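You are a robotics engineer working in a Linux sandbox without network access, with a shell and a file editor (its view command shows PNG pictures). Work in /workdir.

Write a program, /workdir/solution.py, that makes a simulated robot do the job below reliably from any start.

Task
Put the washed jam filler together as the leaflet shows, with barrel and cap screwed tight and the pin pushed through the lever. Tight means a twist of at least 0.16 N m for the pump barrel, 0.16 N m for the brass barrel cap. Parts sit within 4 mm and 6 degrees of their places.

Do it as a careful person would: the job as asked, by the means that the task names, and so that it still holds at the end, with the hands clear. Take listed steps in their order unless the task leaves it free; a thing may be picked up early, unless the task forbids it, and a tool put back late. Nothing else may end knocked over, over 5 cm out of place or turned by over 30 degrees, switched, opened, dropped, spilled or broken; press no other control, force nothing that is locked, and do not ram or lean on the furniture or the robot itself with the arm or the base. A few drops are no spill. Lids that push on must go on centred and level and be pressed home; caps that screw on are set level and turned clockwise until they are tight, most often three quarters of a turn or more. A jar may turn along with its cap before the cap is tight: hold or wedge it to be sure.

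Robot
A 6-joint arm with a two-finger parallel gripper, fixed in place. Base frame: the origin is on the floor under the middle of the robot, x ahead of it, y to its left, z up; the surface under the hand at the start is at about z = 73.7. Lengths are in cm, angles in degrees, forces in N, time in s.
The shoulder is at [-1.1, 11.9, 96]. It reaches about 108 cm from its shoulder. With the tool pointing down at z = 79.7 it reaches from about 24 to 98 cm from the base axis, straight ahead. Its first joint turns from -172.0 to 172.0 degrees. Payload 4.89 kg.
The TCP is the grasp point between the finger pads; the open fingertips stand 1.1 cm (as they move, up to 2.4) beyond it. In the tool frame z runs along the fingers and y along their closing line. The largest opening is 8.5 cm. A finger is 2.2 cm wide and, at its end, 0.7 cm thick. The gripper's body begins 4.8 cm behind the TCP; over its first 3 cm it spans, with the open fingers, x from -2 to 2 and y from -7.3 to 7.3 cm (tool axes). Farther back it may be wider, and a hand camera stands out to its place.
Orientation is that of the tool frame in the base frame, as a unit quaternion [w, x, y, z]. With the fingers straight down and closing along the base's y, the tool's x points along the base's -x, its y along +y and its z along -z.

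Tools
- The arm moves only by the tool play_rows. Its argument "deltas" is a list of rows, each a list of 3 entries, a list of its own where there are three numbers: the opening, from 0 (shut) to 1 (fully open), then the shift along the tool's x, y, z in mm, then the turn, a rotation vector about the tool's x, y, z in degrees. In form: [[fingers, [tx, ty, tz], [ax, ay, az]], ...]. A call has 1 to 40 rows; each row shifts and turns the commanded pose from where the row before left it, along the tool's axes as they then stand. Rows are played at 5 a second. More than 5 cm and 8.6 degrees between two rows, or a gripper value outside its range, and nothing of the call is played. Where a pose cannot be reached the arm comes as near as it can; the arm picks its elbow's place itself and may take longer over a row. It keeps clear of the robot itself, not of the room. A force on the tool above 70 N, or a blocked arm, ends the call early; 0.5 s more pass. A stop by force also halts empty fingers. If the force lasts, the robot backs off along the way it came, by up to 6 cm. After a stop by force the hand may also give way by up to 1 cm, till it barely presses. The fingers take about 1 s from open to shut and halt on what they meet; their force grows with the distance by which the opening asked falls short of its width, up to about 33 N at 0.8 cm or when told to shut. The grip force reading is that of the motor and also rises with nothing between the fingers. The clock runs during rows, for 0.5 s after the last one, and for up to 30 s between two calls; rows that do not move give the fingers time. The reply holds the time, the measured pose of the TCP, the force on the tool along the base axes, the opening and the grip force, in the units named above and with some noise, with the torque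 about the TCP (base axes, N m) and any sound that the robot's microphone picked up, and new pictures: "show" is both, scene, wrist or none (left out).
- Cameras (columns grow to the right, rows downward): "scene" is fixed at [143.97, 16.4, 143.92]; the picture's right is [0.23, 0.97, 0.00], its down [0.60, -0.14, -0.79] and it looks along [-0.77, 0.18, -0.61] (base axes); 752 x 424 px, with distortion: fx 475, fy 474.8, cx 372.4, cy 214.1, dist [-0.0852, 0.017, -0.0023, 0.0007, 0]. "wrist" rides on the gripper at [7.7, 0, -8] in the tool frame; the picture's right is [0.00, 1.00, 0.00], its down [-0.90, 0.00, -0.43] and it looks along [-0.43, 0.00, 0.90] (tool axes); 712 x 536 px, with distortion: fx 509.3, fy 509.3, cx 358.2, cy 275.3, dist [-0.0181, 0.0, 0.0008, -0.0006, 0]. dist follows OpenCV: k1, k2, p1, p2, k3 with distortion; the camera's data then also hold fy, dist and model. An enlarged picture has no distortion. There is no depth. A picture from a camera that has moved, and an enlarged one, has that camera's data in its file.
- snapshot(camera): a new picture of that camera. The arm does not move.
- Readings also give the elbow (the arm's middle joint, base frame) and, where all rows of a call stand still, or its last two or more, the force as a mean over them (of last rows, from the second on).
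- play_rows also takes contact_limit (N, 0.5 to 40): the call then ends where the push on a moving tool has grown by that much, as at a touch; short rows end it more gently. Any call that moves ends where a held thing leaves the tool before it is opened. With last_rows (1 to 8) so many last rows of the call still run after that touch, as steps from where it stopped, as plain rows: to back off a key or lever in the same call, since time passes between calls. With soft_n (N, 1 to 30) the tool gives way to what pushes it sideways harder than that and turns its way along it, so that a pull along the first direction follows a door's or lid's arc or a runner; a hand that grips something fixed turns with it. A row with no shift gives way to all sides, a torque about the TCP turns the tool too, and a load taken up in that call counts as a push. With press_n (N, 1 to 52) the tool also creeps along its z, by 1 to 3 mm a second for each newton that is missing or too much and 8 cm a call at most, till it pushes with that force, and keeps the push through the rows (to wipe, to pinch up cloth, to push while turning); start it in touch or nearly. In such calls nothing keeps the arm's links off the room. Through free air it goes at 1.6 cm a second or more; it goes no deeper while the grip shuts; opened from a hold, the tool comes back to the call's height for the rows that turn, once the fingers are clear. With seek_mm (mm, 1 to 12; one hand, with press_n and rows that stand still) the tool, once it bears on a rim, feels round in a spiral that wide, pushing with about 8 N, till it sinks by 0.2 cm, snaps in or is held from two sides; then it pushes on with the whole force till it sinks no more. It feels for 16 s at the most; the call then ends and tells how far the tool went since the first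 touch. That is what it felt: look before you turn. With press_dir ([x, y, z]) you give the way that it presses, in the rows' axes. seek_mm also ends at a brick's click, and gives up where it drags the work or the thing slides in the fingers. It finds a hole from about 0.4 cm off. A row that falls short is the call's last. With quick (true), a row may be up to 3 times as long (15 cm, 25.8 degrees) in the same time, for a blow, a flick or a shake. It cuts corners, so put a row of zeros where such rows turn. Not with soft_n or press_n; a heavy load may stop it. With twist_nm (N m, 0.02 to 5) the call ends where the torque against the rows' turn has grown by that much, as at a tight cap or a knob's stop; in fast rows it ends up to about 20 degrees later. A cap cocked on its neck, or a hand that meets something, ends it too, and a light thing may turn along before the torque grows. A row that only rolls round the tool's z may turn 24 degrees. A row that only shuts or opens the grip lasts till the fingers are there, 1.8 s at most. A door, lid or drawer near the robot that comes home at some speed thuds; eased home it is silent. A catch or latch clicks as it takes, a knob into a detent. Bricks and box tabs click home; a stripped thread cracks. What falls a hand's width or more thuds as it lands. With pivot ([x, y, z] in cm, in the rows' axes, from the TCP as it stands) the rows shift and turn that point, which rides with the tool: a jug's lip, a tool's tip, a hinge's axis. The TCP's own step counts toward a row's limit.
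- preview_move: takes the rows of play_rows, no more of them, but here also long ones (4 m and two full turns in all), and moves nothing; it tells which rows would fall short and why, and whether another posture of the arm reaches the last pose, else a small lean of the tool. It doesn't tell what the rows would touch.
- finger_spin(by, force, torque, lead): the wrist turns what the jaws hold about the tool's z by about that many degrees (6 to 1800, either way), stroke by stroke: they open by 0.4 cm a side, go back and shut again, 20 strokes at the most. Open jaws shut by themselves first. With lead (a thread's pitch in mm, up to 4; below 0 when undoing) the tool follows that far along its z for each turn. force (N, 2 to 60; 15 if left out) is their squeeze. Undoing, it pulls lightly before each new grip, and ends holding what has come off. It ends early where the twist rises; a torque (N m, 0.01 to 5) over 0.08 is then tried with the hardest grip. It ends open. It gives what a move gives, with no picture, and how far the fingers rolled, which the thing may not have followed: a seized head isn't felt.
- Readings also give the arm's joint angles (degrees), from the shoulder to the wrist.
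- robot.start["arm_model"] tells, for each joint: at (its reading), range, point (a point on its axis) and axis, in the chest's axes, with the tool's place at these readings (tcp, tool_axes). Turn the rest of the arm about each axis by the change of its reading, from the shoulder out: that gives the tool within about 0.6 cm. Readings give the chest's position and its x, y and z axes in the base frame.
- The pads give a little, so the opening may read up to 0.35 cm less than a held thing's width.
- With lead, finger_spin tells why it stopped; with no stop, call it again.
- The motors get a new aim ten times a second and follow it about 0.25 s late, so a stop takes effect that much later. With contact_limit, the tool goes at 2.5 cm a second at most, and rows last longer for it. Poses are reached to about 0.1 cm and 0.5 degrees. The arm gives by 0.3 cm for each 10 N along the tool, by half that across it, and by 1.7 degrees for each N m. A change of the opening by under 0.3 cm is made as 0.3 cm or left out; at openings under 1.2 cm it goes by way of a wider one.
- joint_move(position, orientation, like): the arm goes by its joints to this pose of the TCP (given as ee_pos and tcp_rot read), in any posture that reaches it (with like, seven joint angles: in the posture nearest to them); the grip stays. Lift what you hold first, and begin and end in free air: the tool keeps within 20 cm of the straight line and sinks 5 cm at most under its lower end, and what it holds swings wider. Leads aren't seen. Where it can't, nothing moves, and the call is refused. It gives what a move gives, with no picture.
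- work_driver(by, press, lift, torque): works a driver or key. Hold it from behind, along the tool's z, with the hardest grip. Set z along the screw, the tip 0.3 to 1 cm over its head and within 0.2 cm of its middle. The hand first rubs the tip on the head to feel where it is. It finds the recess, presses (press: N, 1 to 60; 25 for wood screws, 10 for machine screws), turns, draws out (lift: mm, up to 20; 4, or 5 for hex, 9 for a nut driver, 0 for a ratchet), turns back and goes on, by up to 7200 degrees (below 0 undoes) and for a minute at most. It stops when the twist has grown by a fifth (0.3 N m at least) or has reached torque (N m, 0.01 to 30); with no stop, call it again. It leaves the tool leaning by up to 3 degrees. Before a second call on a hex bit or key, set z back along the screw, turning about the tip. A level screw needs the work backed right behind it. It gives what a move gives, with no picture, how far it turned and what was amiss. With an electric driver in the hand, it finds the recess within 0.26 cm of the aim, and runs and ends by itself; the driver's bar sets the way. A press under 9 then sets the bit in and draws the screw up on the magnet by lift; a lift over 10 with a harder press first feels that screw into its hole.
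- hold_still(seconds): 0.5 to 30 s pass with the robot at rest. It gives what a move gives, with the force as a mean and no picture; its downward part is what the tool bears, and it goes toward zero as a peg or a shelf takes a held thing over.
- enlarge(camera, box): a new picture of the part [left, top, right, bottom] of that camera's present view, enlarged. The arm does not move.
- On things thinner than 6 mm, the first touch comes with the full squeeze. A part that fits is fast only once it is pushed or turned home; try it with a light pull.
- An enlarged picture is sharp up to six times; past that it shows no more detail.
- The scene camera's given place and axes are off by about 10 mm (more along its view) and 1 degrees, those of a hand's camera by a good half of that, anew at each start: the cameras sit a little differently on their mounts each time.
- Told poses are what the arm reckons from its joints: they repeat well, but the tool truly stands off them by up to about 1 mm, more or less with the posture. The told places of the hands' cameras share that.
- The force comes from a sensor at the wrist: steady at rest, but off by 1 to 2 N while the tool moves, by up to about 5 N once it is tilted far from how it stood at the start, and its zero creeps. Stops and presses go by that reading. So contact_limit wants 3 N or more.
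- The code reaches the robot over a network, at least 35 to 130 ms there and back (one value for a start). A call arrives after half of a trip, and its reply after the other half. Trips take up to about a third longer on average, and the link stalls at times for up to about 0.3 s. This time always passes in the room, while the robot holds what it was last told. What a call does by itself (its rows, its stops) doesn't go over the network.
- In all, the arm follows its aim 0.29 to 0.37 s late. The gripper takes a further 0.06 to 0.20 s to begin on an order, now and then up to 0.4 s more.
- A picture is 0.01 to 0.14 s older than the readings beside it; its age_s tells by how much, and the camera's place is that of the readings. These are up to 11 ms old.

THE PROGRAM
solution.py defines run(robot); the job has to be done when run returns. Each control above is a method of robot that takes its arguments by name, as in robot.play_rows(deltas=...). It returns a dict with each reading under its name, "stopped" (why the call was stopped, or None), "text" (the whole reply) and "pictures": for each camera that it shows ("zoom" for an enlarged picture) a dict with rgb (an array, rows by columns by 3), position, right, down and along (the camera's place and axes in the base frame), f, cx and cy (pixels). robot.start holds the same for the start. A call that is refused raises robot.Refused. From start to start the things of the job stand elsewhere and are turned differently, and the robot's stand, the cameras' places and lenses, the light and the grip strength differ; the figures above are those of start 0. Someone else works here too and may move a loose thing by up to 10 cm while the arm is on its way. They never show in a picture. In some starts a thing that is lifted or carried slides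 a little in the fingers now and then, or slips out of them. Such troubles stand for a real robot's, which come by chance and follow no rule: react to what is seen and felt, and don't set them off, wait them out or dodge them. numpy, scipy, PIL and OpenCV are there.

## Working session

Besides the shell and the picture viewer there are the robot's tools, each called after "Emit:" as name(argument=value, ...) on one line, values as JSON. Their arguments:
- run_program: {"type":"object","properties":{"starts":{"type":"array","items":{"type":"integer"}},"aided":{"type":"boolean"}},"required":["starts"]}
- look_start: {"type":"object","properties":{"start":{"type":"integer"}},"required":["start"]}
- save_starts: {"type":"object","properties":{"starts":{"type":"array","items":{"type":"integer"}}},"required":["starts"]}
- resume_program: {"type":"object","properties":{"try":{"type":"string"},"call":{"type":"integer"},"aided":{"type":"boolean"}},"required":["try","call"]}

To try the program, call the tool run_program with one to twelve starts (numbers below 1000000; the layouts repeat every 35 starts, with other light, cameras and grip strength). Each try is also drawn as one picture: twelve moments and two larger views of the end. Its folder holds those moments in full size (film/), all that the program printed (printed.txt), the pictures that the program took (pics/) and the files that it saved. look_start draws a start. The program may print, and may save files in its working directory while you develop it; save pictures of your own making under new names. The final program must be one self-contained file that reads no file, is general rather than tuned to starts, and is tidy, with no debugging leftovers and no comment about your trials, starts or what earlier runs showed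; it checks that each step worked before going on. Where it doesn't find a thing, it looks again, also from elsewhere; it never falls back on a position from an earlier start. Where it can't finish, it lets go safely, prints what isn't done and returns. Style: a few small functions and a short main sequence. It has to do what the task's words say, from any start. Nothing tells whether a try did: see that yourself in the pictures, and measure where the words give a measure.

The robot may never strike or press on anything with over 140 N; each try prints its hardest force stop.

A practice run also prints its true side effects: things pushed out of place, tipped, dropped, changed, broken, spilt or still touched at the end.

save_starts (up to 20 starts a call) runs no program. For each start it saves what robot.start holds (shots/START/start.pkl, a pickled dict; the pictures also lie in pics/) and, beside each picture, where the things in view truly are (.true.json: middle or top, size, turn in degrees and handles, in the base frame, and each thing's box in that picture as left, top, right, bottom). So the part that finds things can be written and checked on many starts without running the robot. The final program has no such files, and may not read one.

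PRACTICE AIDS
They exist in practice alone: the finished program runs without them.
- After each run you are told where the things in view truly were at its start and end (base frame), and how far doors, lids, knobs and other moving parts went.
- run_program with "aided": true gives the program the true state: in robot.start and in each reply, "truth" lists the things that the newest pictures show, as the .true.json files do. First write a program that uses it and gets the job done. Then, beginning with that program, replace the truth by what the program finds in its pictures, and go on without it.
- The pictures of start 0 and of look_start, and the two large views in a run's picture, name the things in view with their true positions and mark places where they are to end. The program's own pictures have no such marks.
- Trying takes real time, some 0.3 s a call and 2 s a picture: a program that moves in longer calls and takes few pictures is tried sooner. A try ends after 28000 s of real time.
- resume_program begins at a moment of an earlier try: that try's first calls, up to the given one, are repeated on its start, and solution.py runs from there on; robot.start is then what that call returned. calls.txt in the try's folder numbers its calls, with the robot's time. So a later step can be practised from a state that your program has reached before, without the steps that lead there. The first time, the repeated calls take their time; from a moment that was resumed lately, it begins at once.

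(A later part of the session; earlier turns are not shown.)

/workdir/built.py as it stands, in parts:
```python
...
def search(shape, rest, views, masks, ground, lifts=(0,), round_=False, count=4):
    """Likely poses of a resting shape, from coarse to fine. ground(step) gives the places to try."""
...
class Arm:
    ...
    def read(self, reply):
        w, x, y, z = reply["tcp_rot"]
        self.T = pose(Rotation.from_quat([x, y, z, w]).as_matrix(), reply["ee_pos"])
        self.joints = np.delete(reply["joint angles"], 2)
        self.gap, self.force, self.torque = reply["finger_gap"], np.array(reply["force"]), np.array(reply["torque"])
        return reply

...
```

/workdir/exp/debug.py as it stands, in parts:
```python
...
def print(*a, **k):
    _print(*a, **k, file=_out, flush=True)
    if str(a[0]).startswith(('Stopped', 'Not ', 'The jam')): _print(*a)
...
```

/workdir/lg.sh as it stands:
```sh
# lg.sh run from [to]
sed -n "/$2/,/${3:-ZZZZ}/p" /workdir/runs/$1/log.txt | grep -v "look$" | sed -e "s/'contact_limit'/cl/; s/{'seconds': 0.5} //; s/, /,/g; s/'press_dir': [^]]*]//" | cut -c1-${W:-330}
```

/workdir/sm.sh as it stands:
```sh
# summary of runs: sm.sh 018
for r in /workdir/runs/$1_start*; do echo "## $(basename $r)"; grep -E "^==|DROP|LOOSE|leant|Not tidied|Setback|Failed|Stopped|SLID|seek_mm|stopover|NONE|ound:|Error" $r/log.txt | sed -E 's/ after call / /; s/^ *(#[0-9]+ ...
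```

```bash
cd /workdir && for r in 97 167 468; do echo "### $r"; W=190 ./lg.sh 037_start$r "== lever" "== pin" | grep -v look | tail -19 | head -15; done
```

```text
### 97
   held 0.89 [-0.   -0.   -0.01] [ 0.2  0.1 -0. ] loose 0.76 [ 0.22 -0.01  0.48] [0.3 5.9 0. ] 0.5s
   base 0.75 moved [ 0.03 -0.06  0.01]
  #378 t898 play3 {cl: 5} p[26.43,80.77,96.72] F[-0.3,-1.2,-0.8] M[0.14,0.02,0.06] g1.0/25.8 
  #379 t900 play19 {cl: 3} p[26.39,80.86,95.96] F[-0.7,-1.3,-1.2] M[0.13,-0.05,0.05] g1.0/26.5 stopped in row 8: the force on the tool changed by as much as was asked; the commanded pose now
  #380 t902 play6 {cl: 5} p[26.46,81.05,95.91] F[-0.3,-1.0,-0.3] M[0.09,-0.04,0.05] g1.0/26.2 
  #381 t903 play2  p[26.47,81.05,95.91] F[-0.2,-1.1,-0.6] M[0.12,-0.06,0.06] g1.0/25.7 
  #382 t905 play14 {cl: 3} p[26.51,81.07,95.81] F[-0.3,-1.0,-1.1] M[0.11,0.0,0.05] g1.0/25.2 stopped in row 3: the force on the tool changed by as much as was asked; the commanded pose now l
  #383 t908 play11 {cl: 5} p[26.41,80.61,95.7] F[-0.4,-0.9,-1.8] M[0.09,-0.03,0.05] g1.0/25.8 
  #384 t909 play2  p[26.4,80.61,95.71] F[-0.3,-1.0,-1.7] M[0.09,-0.02,0.05] g1.0/25.9 
  #385 t912 play12 {cl: 3} p[26.4,80.65,94.16] F[-0.5,-0.5,-0.5] M[0.04,0.0,0.03] g1.0/25.3 
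  #386 t913 play3 {cl: 5} p[26.41,80.64,93.99] F[-0.2,-0.8,1.5] M[0.07,-0.04,0.05] g1.0/26.0 
  #387 t915 play3  p[26.47,80.58,93.89] F[-0.12,-0.79,0.28] M[0.03,-0.02,0.04] g2.96/0.1 
  #388 t917 play8  p[25.25,80.57,98.75] F[0.1,-0.7,-0.4] M[0.07,-0.01,0.03] g2.96/0.1 
  #389 t919 play5  p[17.81,76.73,111.02] F[-0.1,0.4,-0.3] M[-0.1,-0.01,0.0] g2.92/0.0 
  #390 t921 play3  p[17.83,76.74,111.01] F[0.0,0.31,-0.15] M[-0.1,0.02,0.0] g8.52/0.0 
### 167
  #372 t910 play8 {cl: 15} p[56.32,60.74,79.32] F[-0.1,-0.1,-1.0] M[-0.08,-0.02,0.0] g1.0/20.7 
   held 0.97 [ 0.03 -0.    0.02] [-0.1 -0.3 -0.1] loose 0.83 [0.07 0.01 0.24] [-0.1  1.  -0. ] 0.4s
  #374 t917 play28  p[26.68,81.0,95.86] F[0.3,0.4,-0.6] M[-0.05,0.08,-0.06] g1.0/20.5 
   held 0.93 [-0.01 -0.02 -0.02] [-0.3  0.1  0.2] loose 0.83 [ 0.   -0.02  0.11] [-0.4  0.6  0.2] 0.4s
   base 0.78 moved [ 0.01  0.01 -0.  ]
  #376 t919 play3 {cl: 5} p[26.53,80.78,95.11] F[-0.4,-0.5,-1.0] M[0.07,-0.02,-0.02] g1.0/21.1 
  #377 t922 play19 {cl: 3} p[26.52,80.79,93.7] F[-0.1,-0.7,-0.5] M[0.13,0.02,-0.01] g1.0/21.6 stopped in row 12: the force on the tool changed by as much as was asked; the commanded pose now
  #378 t924 play7 {cl: 5} p[26.62,80.98,93.73] F[-1.0,-4.2,0.1] M[0.03,-0.07,-0.35] g1.0/20.7 
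  #379 t925 play2  p[26.63,80.94,93.73] F[0.1,-2.2,-0.1] M[-0.03,0.03,-0.24] g1.0/20.9 
  #380 t928 play10 {cl: 3} p[26.61,80.88,92.35] F[-0.5,-2.2,-0.5] M[0.09,0.0,-0.17] g1.0/20.9 
  #381 t929 play2 {cl: 5} p[26.62,80.88,92.35] F[-0.6,-2.4,-0.5] M[0.12,0.0,-0.16] g1.0/20.7 
  #382 t931 play3  p[26.62,80.88,92.28] F[-0.13,-1.06,0.22] M[0.1,-0.01,-0.01] g2.96/0.1 
  #383 t933 play8  p[25.51,81.04,97.13] F[0.1,-0.7,0.0] M[0.11,0.01,-0.04] g2.96/0.0 
  #384 t935 play5  p[17.85,76.77,109.46] F[0.8,-0.6,-0.2] M[0.07,0.11,-0.02] g2.96/0.2 
  #385 t937 play3  p[17.85,76.76,109.45] F[0.61,-0.83,-0.06] M[0.08,0.07,-0.01] g8.53/0.1 
### 468
   held 0.82 [-0.14  0.06 -0.06] [-0.1  0.  -0.4] loose 0.74 [0.12 0.02 0.64] [0.  1.1 0.1] 0.3s
   base 0.76 moved [ 0.03 -0.05  0.02]
  #425 t1082 play3 {cl: 5} p[70.01,32.14,96.44] F[0.5,-0.7,-1.0] M[0.05,0.03,0.0] g0.99/42.1 
  #426 t1087 play19 {cl: 3} p[69.96,32.22,94.47] F[0.7,-0.6,-0.4] M[0.1,0.12,-0.01] g0.99/41.7 stopped in row 17: the force on the tool changed by as much as was asked; the commanded pose no
  #427 t1089 play7 {cl: 5} p[69.87,32.22,94.46] F[1.5,-0.7,0.3] M[0.09,0.17,0.04] g0.99/42.4 stopped in row 7: the force on the tool changed by as much as was asked; the commanded pose now l
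  #428 t1090 play2  p[69.87,32.22,94.46] F[1.2,-0.7,-0.3] M[0.08,0.16,0.03] g0.99/41.2 
  #429 t1091 play6 {cl: 3} p[69.87,32.22,94.46] F[1.3,-0.6,0.1] M[0.11,0.17,0.02] g0.99/41.5 stopped in row 4: the force on the tool changed by as much as was asked; the commanded pose now l
  #430 t1093 play8 {cl: 5} p[69.96,32.28,94.44] F[0.6,-0.9,0.0] M[0.07,0.09,-0.02] g0.99/41.9 stopped in row 6: the force on the tool changed by as much as was asked; the commanded pose now 
  #431 t1094 play2  p[69.96,32.28,94.44] F[0.76,-0.76,-0.01] M[0.08,0.09,-0.01] g0.99/42.3 
  #432 t1096 play5 {cl: 3} p[69.96,32.28,94.44] F[1.4,-0.8,0.1] M[0.1,0.15,0.0] g0.99/41.7 stopped in row 3: the force on the tool changed by as much as was asked; the commanded pose now lie
  #433 t1097 play5 {cl: 5} p[69.96,32.28,94.43] F[1.3,-0.4,0.1] M[0.11,0.16,0.0] g0.99/41.9 stopped in row 3: the force on the tool changed by as much as was asked; the commanded pose now li
  #434 t1099 play3  p[69.96,32.27,94.44] F[1.19,-0.45,-0.43] M[0.05,0.11,0.01] g2.91/0.2 
  #435 t1101 play8  p[70.72,31.41,99.28] F[0.7,-0.5,-0.7] M[0.06,0.11,-0.05] g2.91/0.0 
  #436 t1103 play5  p[74.76,23.32,111.0] F[0.6,0.1,-0.5] M[-0.02,0.08,-0.02] g2.91/0.1 
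  #437 t1105 play3  p[74.75,23.33,111.0] F[0.33,-0.01,-0.47] M[0.0,0.03,-0.03] g8.51/0.1 
```

Emit:
run_program(starts=[28,29,30,31,32,33,34])

```text
start 28: the simulator could not run this start; take another

start 29: the program ran to its end; ended at 1164 s after 490 calls; force stops 0; side effects: none; picture: runs/038_start29/film.png
truly, at the start (base frame, cm): jam filler base middle [17.4, 68.8, 84.0], turned -178.0 degrees; black drip pan middle [-1.2, 73.6, 75.8], turned 105.0 degrees; filling nozzle middle [57.3, 61.9, 76.0], turned 85.0 degrees; red valve middle [11.1, 47.8, 76.5], turned 46.0 degrees; pump spring middle [-13.9, 67.8, 76.7], turned 9.0 degrees; white piston middle [1.4, 82.5, 77.7], turned 29.0 degrees; pump lever middle [57.7, 82.0, 76.1], turned 56.0 degrees; pivot pin middle [20.3, 86.8, 75.6], turned -105.0 degrees; jam hopper middle [26.1, 46.3, 81.4], turned 164.0 degrees; orange hopper lid middle [50.8, 49.3, 76.5], turned 94.0 degrees; pump barrel middle [-25.3, 70.8, 77.3], turned 145.0 degrees; brass barrel cap middle [-5.1, 63.8, 75.7], turned 100.0 degrees; green hopper stand middle [26.1, 46.3, 75.6], turned 164.0 degrees; green drying rack middle [44.1, 77.0, 76.2], turned -180.0 degrees
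truly, at the end (base frame, cm): jam filler base middle [17.4, 68.8, 84.0], turned -178.0 degrees; black drip pan middle [15.1, 78.4, 77.0], turned -178.0 degrees; filling nozzle middle [15.2, 76.7, 79.3], turned -179.0 degrees; white piston middle [15.4, 68.3, 88.5], turned 15.0 degrees; pump lever middle [15.6, 68.3, 91.9], turned -178.0 degrees; pivot pin middle [22.9, 69.5, 91.9], turned -179.0 degrees; jam hopper middle [15.7, 58.8, 86.9], turned 176.0 degrees; orange hopper lid middle [15.8, 58.7, 93.8], turned 133.0 degrees; pump barrel middle [15.4, 68.3, 84.4], turned -11.0 degrees; brass barrel cap middle [15.4, 68.3, 87.7], turned 102.0 degrees; green drying rack middle [44.1, 77.0, 76.2], turned -180.0 degrees; green hopper stand middle [26.1, 46.3, 75.6], turned 164.0 degrees
The jam filler is put together.

start 30: the program ran to its end; ended at 1180 s after 493 calls; force stops 0; side effects: none; picture: runs/038_start30/film.png
truly, at the start (base frame, cm): jam filler base middle [60.1, 36.6, 82.8], turned 132.0 degrees; black drip pan middle [33.0, 61.5, 74.6], turned 78.0 degrees; filling nozzle middle [79.6, 32.6, 75.4], turned 63.0 degrees; red valve middle [42.9, 62.2, 75.3], turned -61.0 degrees; pump spring middle [47.1, 15.7, 75.5], turned 30.0 degrees; white piston middle [43.4, 54.6, 76.5], turned -55.0 degrees; pump lever middle [81.5, 17.0, 75.1], turned 25.0 degrees; pivot pin middle [86.6, 5.0, 74.5], turned 153.0 degrees; jam hopper middle [58.8, 5.9, 79.7], turned 134.0 degrees; orange hopper lid middle [65.7, -6.8, 75.3], turned -32.0 degrees; pump barrel middle [43.4, 43.5, 76.1], turned 20.0 degrees; brass barrel cap middle [57.7, 51.9, 74.5], turned 144.0 degrees; jam filler leaflet middle [15.4, 40.6, 87.0],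 turned 126.0 degrees
truly, at the end (base frame, cm): jam filler base middle [60.1, 36.6, 82.8], turned 132.0 degrees; black drip pan middle [66.1, 44.5, 75.8], turned 132.0 degrees; filling nozzle middle [64.8, 43.4, 78.1], turned 131.0 degrees; white piston middle [58.5, 37.9, 87.3], turned -74.0 degrees; pump lever middle [58.6, 37.7, 90.8], turned 132.0 degrees; pivot pin middle [64.1, 32.8, 90.8], turned 131.0 degrees; jam hopper middle [51.3, 31.5, 85.7], turned 160.0 degrees; orange hopper lid middle [51.3, 31.5, 92.7], turned 7.0 degrees; pump barrel middle [58.5, 37.9, 83.2], turned -96.0 degrees; brass barrel cap middle [58.5, 37.9, 86.5], turned 161.0 degrees; green hopper stand middle [61.9, 13.7, 74.4], turned 132.0 degrees; green drying rack middle [80.2, 22.6, 75.0], turned 133.0 degrees
The jam filler is put together.

start 31: the program ran to its end; ended at 1224 s after 508 calls; force stops 0; side effects: none; picture: runs/038_start31/film.png
truly, at the start (base frame, cm): jam filler base middle [35.5, 73.3, 82.5], turned 174.0 degrees; black drip pan middle [7.2, 80.0, 74.3], turned 90.0 degrees; filling nozzle middle [52.4, 85.8, 74.5], turned -171.0 degrees; red valve middle [20.9, 70.0, 75.0], turned -152.0 degrees; pump spring middle [20.3, 75.8, 75.2], turned -79.0 degrees; white piston middle [7.8, 91.1, 76.2], turned -166.0 degrees; pump lever middle [64.4, 77.3, 74.9], turned -94.0 degrees; pivot pin middle [53.0, 54.2, 74.2], turned 80.0 degrees; jam hopper middle [52.4, 63.4, 79.9], turned -176.0 degrees; orange hopper lid middle [66.8, 46.8, 75.0], turned 154.0 degrees; pump barrel middle [18.8, 61.4, 75.8], turned 108.0 degrees; brass barrel cap middle [-0.6, 70.7, 74.2], turned 91.0 degrees; jam filler leaflet middle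 [4.8, 45.8, 86.6], turned 177.0 degrees
truly, at the end (base frame, cm): jam filler base middle [35.5, 73.3, 82.5], turned 174.0 degrees; black drip pan middle [34.5, 83.2, 75.5], turned 174.0 degrees; filling nozzle middle [34.4, 81.5, 77.8], turned 172.0 degrees; white piston middle [33.5, 73.2, 87.0], turned 176.0 degrees; pump lever middle [33.6, 73.1, 90.4], turned 174.0 degrees; pivot pin middle [41.0, 73.2, 90.4], turned 176.0 degrees; jam hopper middle [32.4, 63.7, 85.4], turned -165.0 degrees; orange hopper lid middle [32.4, 63.7, 92.3], turned -176.0 degrees; pump barrel middle [33.4, 73.2, 82.9], turned -178.0 degrees; brass barrel cap middle [33.4, 73.2, 86.2], turned 62.0 degrees; jam filler leaflet middle [4.8, 45.8, 86.6], turned 177.0 degrees
The jam filler is put together.

start 32: the program ran to its end; ended at 1136 s after 480 calls; force stops 0; side effects: none; picture: runs/038_start32/film.png
truly, at the start (base frame, cm): jam filler base middle [43.1, -51.3, 82.5], turned -131.0 degrees; black drip pan middle [19.5, -70.6, 74.2], turned -44.0 degrees; filling nozzle middle [46.8, -29.0, 74.5], turned 168.0 degrees; red valve middle [17.0, -56.2, 74.9], turned 58.0 degrees; pump spring middle [24.3, -63.7, 75.1], turned -44.0 degrees; white piston middle [9.9, -68.3, 76.1], turned -7.0 degrees; pump lever middle [62.7, -10.3, 74.6], turned 94.0 degrees; pivot pin middle [69.5, -23.8, 74.1], turned 157.0 degrees; jam hopper middle [61.2, -46.7, 79.8], turned -128.0 degrees; orange hopper lid middle [79.1, -43.0, 75.0], turned -158.0 degrees; pump barrel middle [27.2, -88.6, 75.8], turned -129.0 degrees; brass barrel cap middle [35.6, -67.8, 74.2], turned -26.0 degrees; green hopper stand middle [61.2, -46.7, 74.0], turned -128.0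 degrees
truly, at the end (base frame, cm): jam filler base middle [43.1, -51.3, 82.5], turned -131.0 degrees; black drip pan middle [34.5, -46.5, 75.4], turned 49.0 degrees; filling nozzle middle [35.7, -47.6, 77.7], turned -131.0 degrees; white piston middle [42.0, -53.1, 86.9], turned 19.0 degrees; pump lever middle [42.2, -53.0, 90.4], turned -131.0 degrees; pivot pin middle [46.3, -46.8, 90.4], turned 1.0 degrees; jam hopper middle [49.3, -59.3, 85.3], turned -140.0 degrees; orange hopper lid middle [49.3, -59.3, 92.3], turned -179.0 degrees; pump barrel middle [42.1, -53.1, 82.9], turned -147.0 degrees; brass barrel cap middle [42.1, -53.1, 86.1], turned -17.0 degrees; jam filler leaflet middle [45.0, -91.5, 86.6], turned -135.0 degrees
The jam filler is put together.

start 33: the program ran to its end; ended at 2947 s after 1204 calls; force stops 0; side effects: jf barrel on the floor; picture: runs/038_start33/film.png
truly, at the start (base frame, cm): jam filler base middle [29.3, 67.2, 82.7], turned -169.0 degrees; black drip pan middle [7.8, 53.2, 74.5], turned -151.0 degrees; filling nozzle middle [65.8, 70.0, 75.3], turned -122.0 degrees; red valve middle [11.5, 62.2, 75.2], turned 39.0 degrees; pump spring middle [-3.6, 82.6, 75.4], turned 21.0 degrees; white piston middle [-7.8, 57.8, 76.4], turned -96.0 degrees; pump lever middle [46.4, 68.1, 74.6], turned -90.0 degrees; pivot pin middle [72.3, 77.5, 74.4], turned 23.0 degrees; jam hopper middle [49.6, 48.6, 80.1], turned -153.0 degrees; orange hopper lid middle [68.8, 49.4, 75.2], turned -26.0 degrees; pump barrel middle [10.4, 76.7, 76.0], turned -169.0 degrees; brass barrel cap middle [-0.3, 73.3, 74.4], turned 83.0 degrees; green hopper stand middle [49.6, 48.6, 74.3], turned -153.0 degrees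; jam filler leaflet middle [1.3, 38.1, 86.8], turned 175.0 degrees
truly, at the end (base frame, cm): jam filler base middle [29.3, 67.2, 82.7], turned -169.0 degrees; black drip pan middle [25.5, 76.4, 75.7], turned -169.0 degrees; filling nozzle middle [25.8, 74.7, 78.0], turned -166.0 degrees; pump spring middle [27.5, 66.5, 82.6], turned 0.0 degrees; white piston middle [-7.8, 57.8, 76.4], turned -96.0 degrees; pump lever middle [46.4, 68.1, 74.6], turned -90.0 degrees; pivot pin middle [72.3, 77.5, 74.4], turned 23.0 degrees; jam hopper middle [49.6, 48.6, 80.1], turned -153.0 degrees; orange hopper lid middle [68.8, 49.4, 75.2], turned -26.0 degrees; pump barrel middle [83.5, 76.8, 2.0], turned 149.0 degrees; brass barrel cap middle [-0.3, 73.3, 74.4], turned 83.0 degrees; green drying rack middle [59.6, 69.2, 74.9], turned 175.0 degrees
Stopped: the barrel was not found.
Not fitted: barrel, piston, cap, lever, pin, hopper, lid.

start 34: the program ran to its end; ended at 1282 s after 532 calls; force stops 0; side effects: none; picture: runs/038_start34/film.png
truly, at the start (base frame, cm): jam filler base middle [63.9, 38.6, 83.5], turned 140.0 degrees; black drip pan middle [29.5, 59.5, 75.2], turned 120.0 degrees; filling nozzle middle [65.9, 7.7, 75.5], turned -144.0 degrees; red valve middle [37.6, 44.1, 75.9], turned -164.0 degrees; pump spring middle [31.3, 49.5, 76.1], turned -10.0 degrees; white piston middle [45.7, 58.9, 77.2], turned -56.0 degrees; pump lever middle [96.5, 14.7, 75.6], turned -94.0 degrees; pivot pin middle [79.4, 36.5, 75.1], turned 121.0 degrees; jam hopper middle [70.9, 19.3, 80.8], turned 137.0 degrees; orange hopper lid middle [76.9, -1.4, 76.0], turned 91.0 degrees; pump barrel middle [46.0, 41.2, 76.8], turned 102.0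 degrees; brass barrel cap middle [55.3, 65.3, 75.2], turned -152.0 degrees; jam filler leaflet middle [21.9, 36.5, 87.6], turned 136.0 degrees
truly, at the end (base frame, cm): jam filler base middle [63.9, 38.6, 83.5], turned 140.0 degrees; black drip pan middle [68.7, 47.2, 76.4], turned 140.0 degrees; filling nozzle middle [67.6, 46.0, 78.7], turned 139.0 degrees; white piston middle [62.2, 39.6, 88.0], turned -80.0 degrees; pump lever middle [62.4, 39.6, 91.4], turned 139.0 degrees; pivot pin middle [68.5, 35.4, 91.4], turned 138.0 degrees; jam hopper middle [56.1, 32.4, 86.3], turned 156.0 degrees; orange hopper lid middle [56.0, 32.3, 93.3], turned 121.0 degrees; pump barrel middle [62.2, 39.6, 83.9], turned 127.0 degrees; brass barrel cap middle [62.2, 39.6, 87.1], turned -178.0 degrees; green hopper stand middle [70.9, 19.3, 75.0], turned 137.0 degrees; green drying rack middle [89.7, 24.7, 75.6], turned 129.0 degrees
The jam filler is put together.
```

```bash
cd /workdir && ./sm.sh 038
```

```text
## 038_start29
pan 37|the drip pan gone.|nozzle 82|valve 108|spring 134|barrel 159|2x stopover|piston 279|cap 304|lever 385|pin 411|hopper 437|lid 463|
## 038_start30
pan 38|SLIP|nozzle 97|valve 123|spring 148|barrel 173|stopover|piston 278|cap 303|lever 385|pin 414|hopper 440|lid 466|
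## 038_start31
pan 37|nozzle 62|stopover|valve 107|spring 132|barrel 157|stopover|the barrel gone.|piston 295|cap 320|lever 403|pin 429|hopper 455|lid 481|
## 038_start32
pan 37|nozzle 63|valve 89|spring 114|barrel 139|2x stopover|piston 267|cap 292|lever 375|pin 401|hopper 427|lid 453|
## 038_start33
pan 37|nozzle 62|stopover|valve 108|the valve gone.|spring 153|barrel 178|stopover|SLIP|NONE|stopover|there is no way to grip the barrel.|stopover|there is no clear way for the arm.|stopover|there is no clear way for the arm.|stopover|there is no clear way for the arm.|stopover|the barrel gone.|the barrel was not found.|2x NONE|there is no way to grip the barrel.|2x NONE|there is no way to grip the barrel.|the barrel was not found.|Stopped: the barrel was not found.|
## 038_start34
pan 37|SLIP|nozzle 97|valve 123|spring 148|barrel 173|stopover|SLIP|piston 308|cap 333|lever 424|pin 453|hopper 479|lid 505|
```

```bash
cd /workdir && W=200 ./lg.sh 038_start33 "== barrel" | grep -vE "look|^  #.*play[0-9]+  p.*g8\.[45]" | sed -E 's/ M\[[^]]*\]//' | head -120
```

```text
== barrel after call 178
 fit barrel 0.78 [10.44 76.62 76.06] z[-0.98 -0.18 -0.  ] [180,182]   [] 1s
 plan 0.3s cost 2.0 open 6.9 tilt 35 q[ 87.  54.  78. 141. 124.  74.] cost 2.2 open 6.9 tilt 55 q[72. 60. 56. 61. 88.  1.] [0.59 0.   4.41] stopover
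  #183 t434 play3  p[8.63,73.36,88.84] F[0.27,-0.05,0.29] g6.91/0.1 
  #184 t437 play10  p[6.66,75.94,80.7] F[1.0,0.2,1.3] g6.91/0.1 
 fit barrel 0.91 [10.49 76.63 76.07] z[-0.98 -0.18 -0.01] [185] True 
  #186 t440 play12 {cl: 5} p[9.51,76.45,76.75] F[0.7,-0.4,1.4] g6.91/0.0 
 fit barrel 0.85 [10.46 76.64 76.14] z[-0.98 -0.18 -0.01] [187] True 
  #188 t442 play3  p[9.51,76.44,76.75] F[0.66,-0.3,1.54] g4.89/42.5 
  #189 t444 play8 {cl: 15} p[9.61,76.46,79.72] F[0.7,-0.8,-3.1] g4.89/42.8 
   held 1.03 [-0.06  0.01 -0.02] [-0.  -0.1 -0. ] loose 0.88 [-0.06  0.01 -0.05] [-0.1 -0.6 -0.1] 0.3s
  #191 t450 play30  p[10.7,60.48,91.65] F[1.3,-0.7,-0.6] g1.67/1.2 heard: thud stopped in row 23: the held thing left the tool; the commanded pose is now the measured one
Setback: a move ended early (stopped in row 23: the held thing left the tool; the commanded pose is now the measured one).
  #192 t452 hold0 {'seconds': 1} p[10.71,60.5,91.64] F[1.58,-0.4,-0.89] g0.0/32.9 
  #193 t453 play3  p[10.71,60.5,91.64] F[1.56,-0.39,-0.92] g1.49/0.0 heard: thud,thud
  #194 t456 play9  p[8.32,47.35,102.97] F[-0.1,0.4,0.2] g1.49/0.1 
 fit barrel 0.18 [38.09 53.69 78.3 ] z[-0.13 -0.06  0.99] [196,198,200]   [np.float64(0.16),np.float64(0.14)] 4s
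 fit barrel 0.23 [28.3  67.15 79.13] z[-0.1  -0.19  0.98] [202,204,206] sifted  [] 9s
 fit barrel 0.30 [26.82 66.77 79.16] z[0.14 0.08 0.99] [208,210]   [np.float64(0.17),np.float64(0.15)] 3s
 fit barrel 0.32 [26.79 67.11 79.36] z[ 0.13 -0.01  0.99] [212,214,216]   [np.float64(0.26),np.float64(0.12)] 5s
 fit barrel 0.14 [44.55 54.14 78.63] z[-0.    0.02  1.  ] [218,220]   [np.float64(0.14),np.float64(0.13)] 3s
 fit barrel 0.21 [86.17 33.74 77.18] z[ 0.21 -0.05  0.98] [222,224,226,228,230,232,234,236,238,240]   [np.float64(0.07),np.float64(0.06)] 3s
 fit barrel 0.20 [86.75 20.24 77.43] z[ 0.01  0.01 -1.  ] [242,244]   [np.float64(0.15),np.float64(0.1)] 2s
 fit barrel 0.16 [85.16 19.61 77.86] z[-0.22 -0.12  0.97] [246,248,250]   [np.float64(0.09),np.float64(0.06)] 3s
 fit barrel 0.23 [12.74 26.09 78.14] z[0.08 0.04 1.  ] [252,254,256,258,260,262,264,266,268,270]   [np.float64(0.2),np.float64(0.18)] 6s
 fit barrel 0.28 [ 5.66 28.08 75.98] z[0.01 0.99 0.12] [272,274]   [np.float64(0.15),np.float64(0.15)] 3s
 fit barrel 0.45 [ 3.28 28.71 76.38] z[0.08 0.97 0.25] [276,278,280]   [np.float64(0.33),np.float64(0.31)] 3s
 fit barrel 0.19 [90.64 78.25 77.79] z[ 0.24 -0.07  0.97] [282,284]   [np.float64(0.17),np.float64(0.17)] 2s
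 fit barrel 0.14 [86.78 64.78 77.12] z[ 0.1  -0.08  0.99] [286,288,290]   [np.float64(0.14),np.float64(0.13)] 3s
 review [292,294,296] base 0.81/0.09 spring 0.73/0.66 spring 0.74/1.29 spring 0.57/0.12 spring 0.25/0.42 spring 0.53/0.09
 plan 0.9s NONE
 plan 0.3s cost 2.0 open 6.9 tilt 51 q[ 75.  28. 121.  99.  98.  -6.] cost 1.0 open 6.9 tilt 25 q[ 75.  32. 125. 182.  88.  -5.] [-0.3   0.    4.65] stopover
 SHOVE None
Setback: there is no way to grip the barrel.
 fit barrel 0.36 [-19.94  30.49  76.06] z[0.15 0.99 0.04] [298,300]   [np.float64(0.28),np.float64(0.28)] 2s
 fit barrel 0.41 [-25.76  35.16  76.85] z[-0.97  0.24  0.09] [302,304,306]   [np.float64(0.19),np.float64(0.13)] 3s
 fit barrel 0.29 [-23.75  30.02  76.84] z[ 0.98 -0.14  0.14] [308,310,313]   [] 4s
 fit barrel 0.24 [28.22 68.02 79.2 ] z[-0.14 -0.54  0.83] [315,317,319] sifted  [] 10s
 fit barrel 0.25 [-15.92  32.88  75.38] z[ 1.   -0.05  0.03] [321,323]   [np.float64(0.2),np.float64(0.13)] 2s
 fit barrel 0.34 [-17.11  33.38  76.57] z[ 0.98 -0.08  0.18] [326,328,331]   [np.float64(0.25)] 3s
 fit barrel 0.28 [26.82 68.29 79.6 ] z[-0.04 -0.55  0.84] [333,335]   [np.float64(0.15),np.float64(0.13)] 3s
 fit barrel 0.23 [27.5  68.46 79.7 ] z[-0.05 -0.59  0.81] [337,339,341]   [np.float64(0.18),np.float64(0.15)] 4s
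 fit barrel 0.19 [86.01 34.1  77.56] z[-0.   -0.17  0.99] [343,345,347,349,351,353,355,357,359,361]   [np.float64(0.09),np.float64(0.05)] 4s
 fit barrel 0.14 [75.97 24.57 77.88] z[0.05 0.12 0.99] [363,365]   [np.float64(0.08),np.float64(0.06)] 2s
 fit barrel 0.30 [85.13 21.86 75.68] z[-0.08 -1.   -0.  ] [367,369,371,373,375,377,379,381,383,385]   [np.float64(0.2),np.float64(0.15)] 4s
 fit barrel 0.23 [83.97 19.94 76.2 ] z[-0.1  -0.99  0.02] [387,389]   [np.float64(0.05),np.float64(0.04)] 2s
 fit barrel 0.21 [86.25 21.5  77.46] z[-0.11 -0.03  0.99] [391,393,395]   [np.float64(0.18)] 3s
 fit barrel 0.29 [95.32 78.54 77.74] z[-0.02 -0.05  1.  ] [397,399]   [np.float64(0.24),np.float64(0.12)] 2s
 fit barrel 0.17 [94.6  74.04 75.77] z[0.04 1.   0.03] [401,403,405]   [np.float64(0.14),np.float64(0.11)] 3s
 review [407,409,411] base 0.82/0.07 spring 0.74/0.63 spring 0.73/1.32 spring 0.61/0.34 spring 0.30/0.57 spring 0.55/0.29
 plan 3.1s cost 3.4 open 6.9 tilt 22 q[117.  21. 144. 178. 109. 118.] cost 0.4 open 6.9 tilt 0 q[ 76.  34. 107. 141.  90. -14.] [-0.71  0.    4.  ] stopover
  #412 t970 play3  p[23.02,78.11,109.67] F[0.49,-0.16,0.52] g6.89/0.0 
Setback: there is no clear way for the arm.
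  #413 t994 play18  p[-23.21,44.09,96.66] F[1.1,0.9,0.5] g6.89/0.0 
 fit barrel 0.29 [-22.3   26.61  75.55] z[ 1.   -0.07  0.01] [415,417]   [np.float64(0.19),np.float64(0.08)] 2s
 fit barrel 0.37 [-23.05  26.5   75.49] z[ 1.   -0.05  0.02] [420,422,424]   [np.float64(0.16),np.float64(0.14)] 3s
 fit barrel 0.36 [-26.45  35.13  76.72] z[ 0.95 -0.29 -0.11] [426,428,430]   [np.float64(0.12),np.float64(0.11)] 3s
 fit barrel 0.20 [28.47 67.17 79.03] z[-0.4  -0.34  0.85] [432,434,436] sifted  [np.float64(0.1)] 7s
 fit barrel 0.22 [-22.82  27.39  76.14] z[1.   0.05 0.07] [439,441]   [np.float64(0.17),np.float64(0.13)] 2s
 fit barrel 0.38 [-23.59  26.66  75.41] z[ 1.   -0.06  0.03] [443,445,447]   [np.float64(0.21),np.float64(0.16)] 3s
 fit barrel 0.28 [28.46 67.45 78.61] z[-0.36 -0.22  0.91] [449,451]   [np.float64(0.14),np.float64(0.12)] 3s
 fit barrel 0.30 [28.32 66.9  78.96] z[-0.27 -0.27  0.93] [453,455,457]   [np.float64(0.18),np.float64(0.14)] 5s
 fit barrel 0.13 [87.99 44.6  77.27] z[-0.09 -0.12 -0.99] [459,461,463,465,467,469,471,473,475,477]   [np.float64(0.08)] 4s
 fit barrel 0.24 [85.89 51.84 75.96] z[ 0.05 -1.    0.05] [479,481,483,485,487,489,491,493,495,497]   [np.float64(0.16),np.float64(0.16)] 6s
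 fit barrel 0.52 [81.59 81.18 77.36] z[0.04 0.42 0.91] [499,501]   [np.float64(0.29),np.float64(0.25)] 2s
 fit barrel 0.28 [80.34 80.97 77.59] z[0.05 0.45 0.89] [503,505,507]   [np.float64(0.19),np.float64(0.16)] 3s
 fit barrel 0.27 [26.59 82.02 76.  ] z[0.1  0.99 0.05] [509,511]   [np.float64(0.15),np.float64(0.14)] 4s
 fit barrel 0.21 [33.15 79.79 77.62] z[-0.18 -0.07 -0.98] [513,515,517]   [np.float64(0.14),np.float64(0.12)] 3s
 review [519,521,523] base 0.79/0.08 spring 0.80/0.67 spring 0.43/0.45 spring 0.59/0.13 spring 0.34/0.33 spring 0.52/0.30
 plan 0.8s cost 3.4 open 6.9 tilt 35 q[ 93.  26. 157. 188.  55. -82.] cost 2.6 open 6.9 tilt 55 q[77. 61. 54. 60. 93. -2.] [0.59 0.   4.41] stopover
  #524 t1232 play3  p[41.29,71.38,109.62] F[0.78,-0.04,-0.05] g6.89/0.1 
Setback: there is no clear way for the arm.
  #525 t1262 play22  p[-26.52,43.91,101.68] F[1.5,-0.5,0.1] g6.89/0.1 
 fit barrel 0.32 [-23.3   32.02  76.11] z[ 0.99 -0.11 -0.03] [527,529]   [np.float64(0.31),np.float64(0.13)] 2s
 fit barrel 0.31 [-22.83  30.97  75.74] z[ 1.   -0.07  0.03] [531,533,535]   [np.float64(0.26),np.float64(0.17)] 3s
 fit barrel 0.35 [-22.37  27.37  77.44] z[ 0.95 -0.02  0.32] [537,539,541]   [np.float64(0.21),np.float64(0.13)] 2s
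 fit barrel 0.24 [28.28 66.79 78.58] z[-0.04 -0.03  1.  ] [543,545,547] sifted  [np.float64(0.05)] 8s
 fit barrel 0.44 [-22.4   26.92  76.26] z[ 1.   -0.05  0.03] [549,551]   [np.float64(0.14),np.float64(0.1)] 2s
 fit barrel 0.37 [-23.15  26.56  75.43] z[ 1.   -0.08  0.04] [553,555,557]   [np.float64(0.14),np.float64(0.14)] 3s
 fit barrel 0.31 [26.99 67.   79.27] z[0.26 0.01 0.97] [559,561]   [np.float64(0.13),np.float64(0.1)] 3s
 fit barrel 0.36 [27.3  67.01 79.3 ] z[ 0.29 -0.    0.96] [563,565,567]   [np.float64(0.2),np.float64(0.2)] 5s
 fit barrel 0.15 [89.16 56.17 74.68] z[ 0.   -1.    0.03] [569,571,573,575,577,579,581,583,585,587]   [np.float64(0.12),np.float64(0.12)] 4s
 fit barrel 0.25 [89.63 72.81 77.6 ] z[ 0.97 -0.22  0.02] [589,591]   [np.float64(0.21),np.float64(0.14)] 2s
 fit barrel 0.14 [89.   76.23 76.59] z[ 1.   -0.03 -0.04] [593,595,597]   [np.float64(0.14),np.float64(0.13)] 3s
 fit barrel 0.21 [82.64 29.79 77.98] z[-0.17  0.02 -0.99] [599,601,603,605,607,609,611,613,615,617]   [np.float64(0.17),np.float64(0.14)] 4s
 fit barrel 0.22 [85.77 21.16 76.4 ] z[-0.09 -0.99 -0.04] [619,621]   [np.float64(0.16),np.float64(0.05)] 2s
 fit barrel 0.14 [89.29 39.61 76.92] z[0.01 0.05 1.  ] [623,625,627]   [np.float64(0.14),np.float64(0.11)] 3s
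 fit barrel 0.22 [87.22 33.73 77.58] z[ 0.13  0.13 -0.98] [629,631]   [np.float64(0.15),np.float64(0.09)] 2s
 fit barrel 0.45 [75.82 77.47 78.26] z[0.03 0.25 0.97] [633,635,637]   [np.float64(0.26),np.float64(0.17)] 2s
 review [639,641,643] base 0.80/0.08 spring 0.77/0.64 spring 0.76/1.27 spring 0.59/0.27 spring 0.32/0.17 spring 0.53/0.40
 plan 0.9s cost 3.8 open 6.9 tilt 35 q[ 92.  26. 158. 189.  55. -82.] cost 3.3 open 6.9 tilt 55 q[77. 61. 54. 60. 93. -2.] [0.59 0.   4.41] stopover
  #644 t1534 play3  p[41.12,71.44,109.76] F[0.08,0.02,-0.25] g6.89/0.0 
Setback: there is no clear way for the arm.
  #645 t1563 play20  p[-20.12,43.79,101.91] F[0.6,0.5,-0.5] g6.89/0.1 
 fit barrel 0.25 [-23.71  26.37  75.19] z[ 0.99 -0.1  -0.01] [647,649]   [np.float64(0.16),np.float64(0.09)] 2s
 fit barrel 0.39 [-24.24  26.65  75.38] z[-1.    0.08 -0.02] [651,653,655]   [np.float64(0.27),np.float64(0.23)] 3s
 fit barrel 0.28 [-22.92  27.37  77.34] z[-1.    0.07 -0.06] [657,659,661]   [np.float64(0.13),np.float64(0.11)] 2s
 fit barrel 0.22 [26.86 66.31 78.7 ] z[ 0.16 -0.1   0.98] [663,665,667] sifted  [np.float64(0.09)] 7s
 fit barrel 0.26 [-22.63  26.22  75.18] z[-0.99  0.09 -0.06] [669,671]   [np.float64(0.22),np.float64(0.21)] 2s
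 fit barrel 0.31 [-23.15  26.64  75.47] z[ 1.   -0.06  0.02] [673,675,677]   [np.float64(0.14),np.float64(0.11)] 3s
 fit barrel 0.39 [27.01 65.61 79.13] z[0.04 0.04 1.  ] [679,681]   [np.float64(0.16),np.float64(0.12)] 4s
 fit barrel 0.38 [26.55 66.95 79.36] z[ 0.03 -0.1   0.99] [683,685,687]   [np.float64(0.26),np.float64(0.15)] 5s
 fit barrel 0.20 [89.01 65.76 76.61] z[ 0.14 -0.94 -0.31] [689,691,693,695,697,699,701,703,705,707]   [np.float64(0.13),np.float64(0.12)] 5s
 fit barrel 0.25 [93.94 77.47 77.83] z[0.02 0.17 0.98] [709,711]   [np.float64(0.17),np.float64(0.16)] 2s
 fit barrel 0.21 [93.9  74.25 76.3 ] z[-0.18 -0.97  0.15] [713,715,717]   [np.float64(0.15),np.float64(0.11)] 3s
 fit barrel 0.16 [83.54 25.91 76.25] z[0.08 0.99 0.08] [719,721,723,725,728,730,732,734,736,738]   [] 4s
 fit barrel 0.24 [88.23 21.69 75.57] z[-0.05 -1.   -0.05] [740,742]   [np.float64(0.16)] 2s
 fit barrel 0.18 [85.34 19.99 76.11] z[-0.11 -0.99 -0.03] [744,746,748]   [np.float64(0.12),np.float64(0.08)] 3s
 review [750,752,754] base 0.80/0.06 spring 0.74/0.61 spring 0.72/1.19 spring 0.63/0.39 spring 0.29/0.29 spring 0.52/0.31
 plan 2.3s cost 1.4 open 6.9 tilt 0 q[120.  18. 139. 157.  90. 125.] cost 0.5 open 6.9 tilt 0 q[  75.   33.  108.  141.   90. -105.] [0.71 0.   4.  ] stopover
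  #755 t1810 play3  p[36.09,72.75,111.27] F[-0.08,-0.14,-0.61] g6.89/0.0 
  #756 t1833 play40  p[-24.72,26.84,80.98] F[-0.6,-0.1,0.1] g6.89/0.0 
  #757 t1834 play1  p[-24.69,26.66,81.06] F[-0.1,0.1,-0.3] g6.89/0.0 
 fit barrel 0.09 [-24.61  26.84  76.08] z[-0.99  0.15  0.03] [758] False 
Setback: the barrel is no longer where it was.
  #759 t1848 play40  p[-26.86,41.44,105.5] F[1.0,0.3,0.1] g6.89/0.0 
  #760 t1850 play6  p[-26.79,41.41,93.56] F[0.2,-0.6,0.1] g6.89/0.0 
 fit barrel 0.30 [-24.72  24.36  73.1 ] z[-1.    0.08 -0.02] [762,764]   [np.float64(0.23),np.float64(0.17)] 2s
 fit barrel 0.27 [-16.05  34.38  77.13] z[ 1.   -0.05  0.02] [766,768,770]   [np.float64(0.18),np.float64(0.12)] 3s
 fit barrel 0.41 [-16.68  33.4   76.09] z[ 1.   -0.08  0.02] [772,774,776]   [np.float64(0.15),np.float64(0.15)] 3s
```

View /workdir/runs/038_start33/film.png

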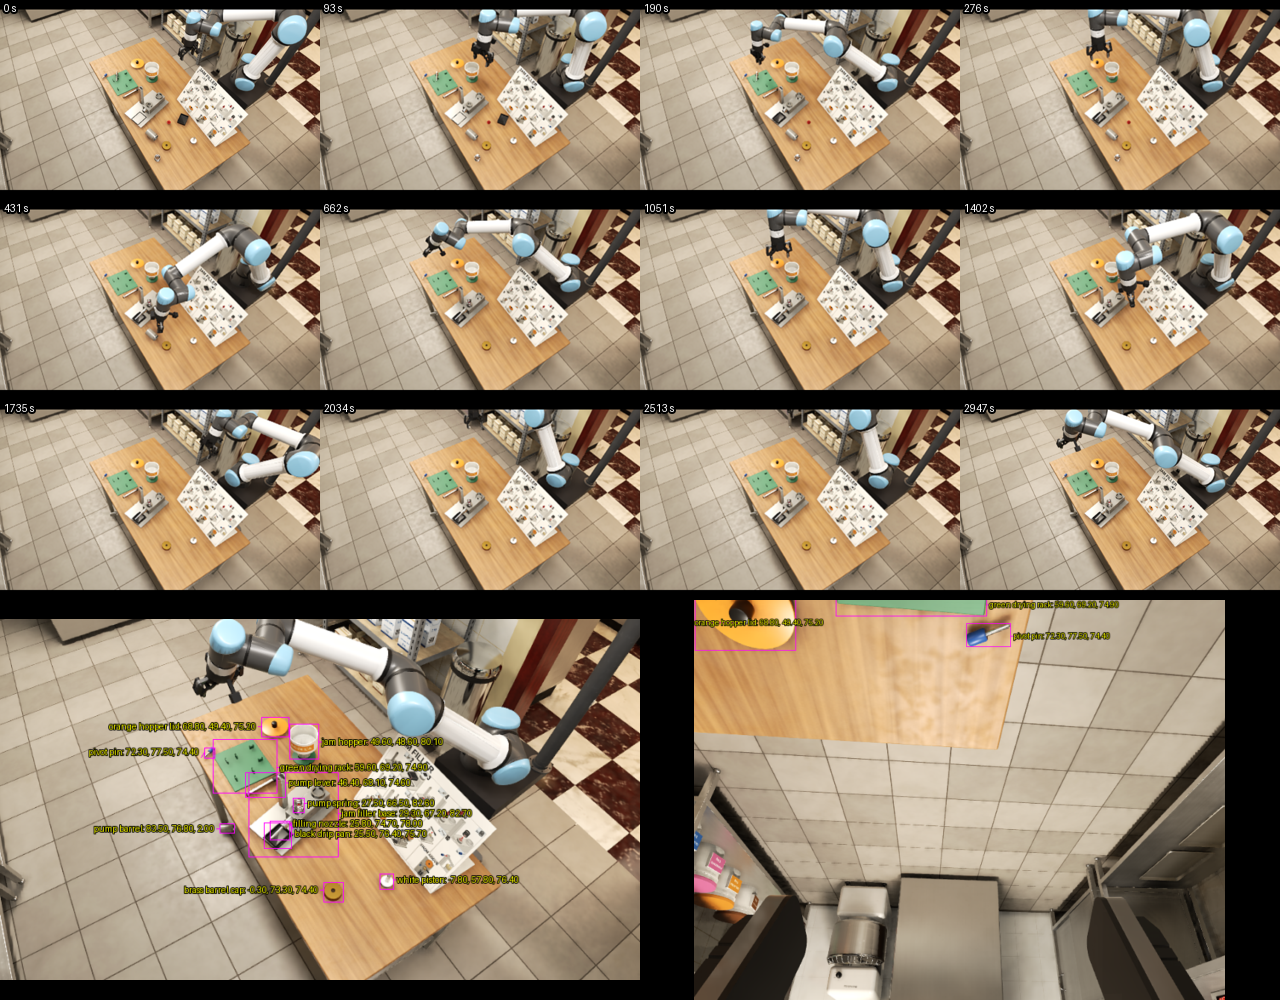

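```bash
cd /workdir && cat > exp/slips.py <<'E'
import glob,re,numpy as np,sys,os
for f in sorted(glob.glob('runs/*/log.txt')):
    if f.split('/')[1][:3]<(sys.argv[1] if len(sys.argv)>1 else '000'): continue
    if 'DROP' in open(f).read(): continue
    L=open(f).read().split('\n'); part=None
    for i,l in enumerate(L):
        if l.startswith('=='): part=l.split()[1]
        if 'held thing left' in l and l.startswith('  #'):
            p=np.array(re.search(r' p\[([^\]]*)\]',l).group(1).split(','),float); row=re.search(r'row (\d+)',l).group(1); n=re.search(r'play(\d+)',l).group(1)
            end=None
            for m in L[i+1:]:
                if m.startswith(' fit '+str(part)) and float(m.split()[2])>.55:
                    g=re.findall(r'\[([^\]]*)\]',m); end=np.array(g[0].split(),float),g[1]; break
                if m.startswith('=='): break
            print(f.split('/')[1],part,f'row {row}/{n}','z',round(p[2]-74,1),'went',end and round(float(np.linalg.norm(end[0][:2]-p[:2])),1),end and end[1])
E
python3 exp/slips.py
```

```text
018_start14 pan row 1/8 z 6.0 went None None
018_start5 spring row 8/8 z 6.3 went 0.1 -0.   -0.01  1.  
018_start5 lever row 6/32 z 13.2 went 6.4  0.58 -0.81 -0.03
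020_start37 nozzle row 5/8 z 4.6 went 0.8 -1.    0.06 -0.  
020_start37 lid row 8/24 z 17.0 went 4.7  0. -0.  1.
020_start45 barrel row 8/8 z 8.2 went 2.8 1. 0. 0.
020_start53 nozzle row 6/8 z 6.1 went 1.3  0.97 -0.26  0.02
020_start53 lid row 8/8 z 7.5 went 0.7 -0. -0.  1.
023_start20 pan row 8/8 z 6.0 went 0.2 -0.01  0.01  1.  
023_start20 pin row 13/21 z 31.5 went 13.6 -0.36 -0.93  0.02
023_start21 pin row 6/7 z 3.8 went 4.1  0.99 -0.14 -0.01
025_start46 nozzle row 5/40 z 8.6 went 15.9  0.42  0.91 -0.01
025_start46 lid row 8/8 z 6.4 went 0.6 0. 0. 1.
033_start391 barrel row 7/20 z 17.1 went 6.4  0.01 -0.01  1.  
033_start394 barrel row 7/25 z 7.9 went 3.3 -0.15  0.99 -0.01
033_start394 barrel row 28/34 z 13.5 went 7.5  0. -0.  1.
033_start468 pan row 1/3 z 2.8 went None None
033_start468 lever row 5/30 z 11.8 went 5.4  1.   -0.06 -0.01
036_start132 None row 4/8 z 4.5 went None None
037_start46 cap row 8/8 z 4.9 went 0.0 -0.   -0.01  1.  
037_start46 cap row 6/8 z 4.3 went 0.0  0. -0.  1.
037_start46 pin row 6/28 z 9.8 went 7.8 -0.01  1.    0.01
037_start468 barrel row 8/8 z 10.2 went 0.0 0.   0.01 1.  
037_start482 cap row 4/18 z 9.0 went 7.6 -0.01  0.    1.  
038_start30 pan row 20/40 z 46.0 went 1.2 0.01 0.01 1.  
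038_start33 barrel row 23/30 z 17.7 went None None
038_start34 pan row 10/40 z 24.2 went 0.3 -0.01  0.02  1.  
038_start34 barrel row 4/14 z 16.3 went 4.4 -0.    0.01  1.  
```

```bash
cd /workdir && cat exp/rep.py | head -50; nproc
```

```text
exec(open('/workdir/exp/dev.py').read())
def rundir(r): return glob.glob(f'/workdir/runs/{r}')[0]
def replay(r):
    """call number -> (view, log entry)"""
    L=pickle.load(open(rundir(r)+'/log.pkl','rb')); cam=Camera(); cam.T=L[-1]['camera']
    class Lazy(dict):
        def __missing__(s,n):
            e=E[n]; s[n]=View(load(F[sorted(E).index(n)]),cam,e['tool'],e['gap']); s[n].n=n; return s[n]
    F=sorted(glob.glob(rundir(r)+'/pics/*_zoom.png'),key=lambda f:int(f.split('/')[-1].split('_')[0]))
    E={e['n']:e for e in L}
    V=Lazy(); cam.balance([V[n] for n in sorted(E)[:10]])
    return V,E
def bodies_of(e): return {globals()[k]:Body(globals()[k].shape,T,globals()[k].doubt) for k,T in e['bodies'].items()}
def held_of(e): return [] if e['held'] is None else [Body(globals()[e['part']].shape,e['held'],on_tool=True)]
def bench_of(r,e,V):
    class R: start=pickle.load(open(f'/workdir/shots/0/start.pkl','rb'))
    B=Bench(Arm(R)); B.bodies=bodies_of(e); B.camera=V[e['n']].camera; B.arm.T=e['tool']; B.arm.gap=e['gap']; B.arm.joints=joints_for(e['tool']); return B
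if __name__=='__main__' and len(sys.argv)>2:
    V,E=replay(sys.argv[1]); ims=[]; ns=[int(a) for a in sys.argv[3:]]; keys=sorted(E)
    for n in ns:
        e=E[abs(n)]; nxt=E[keys[min(keys.index(abs(n))+1,len(keys)-1)]]
        bs=[b for t,b in bodies_of(nxt if e['held'] is None and nxt['held'] is None else e).items() if t is not table]+held_of(e)
        ims.append(draw(V[n],bs,1,bs) if n>0 else V[-n].rgb)
    grid(ims,min(3,len(ims)),'/workdir/v/a.png',float(sys.argv[2]),[str(n) for n in ns])
2
```

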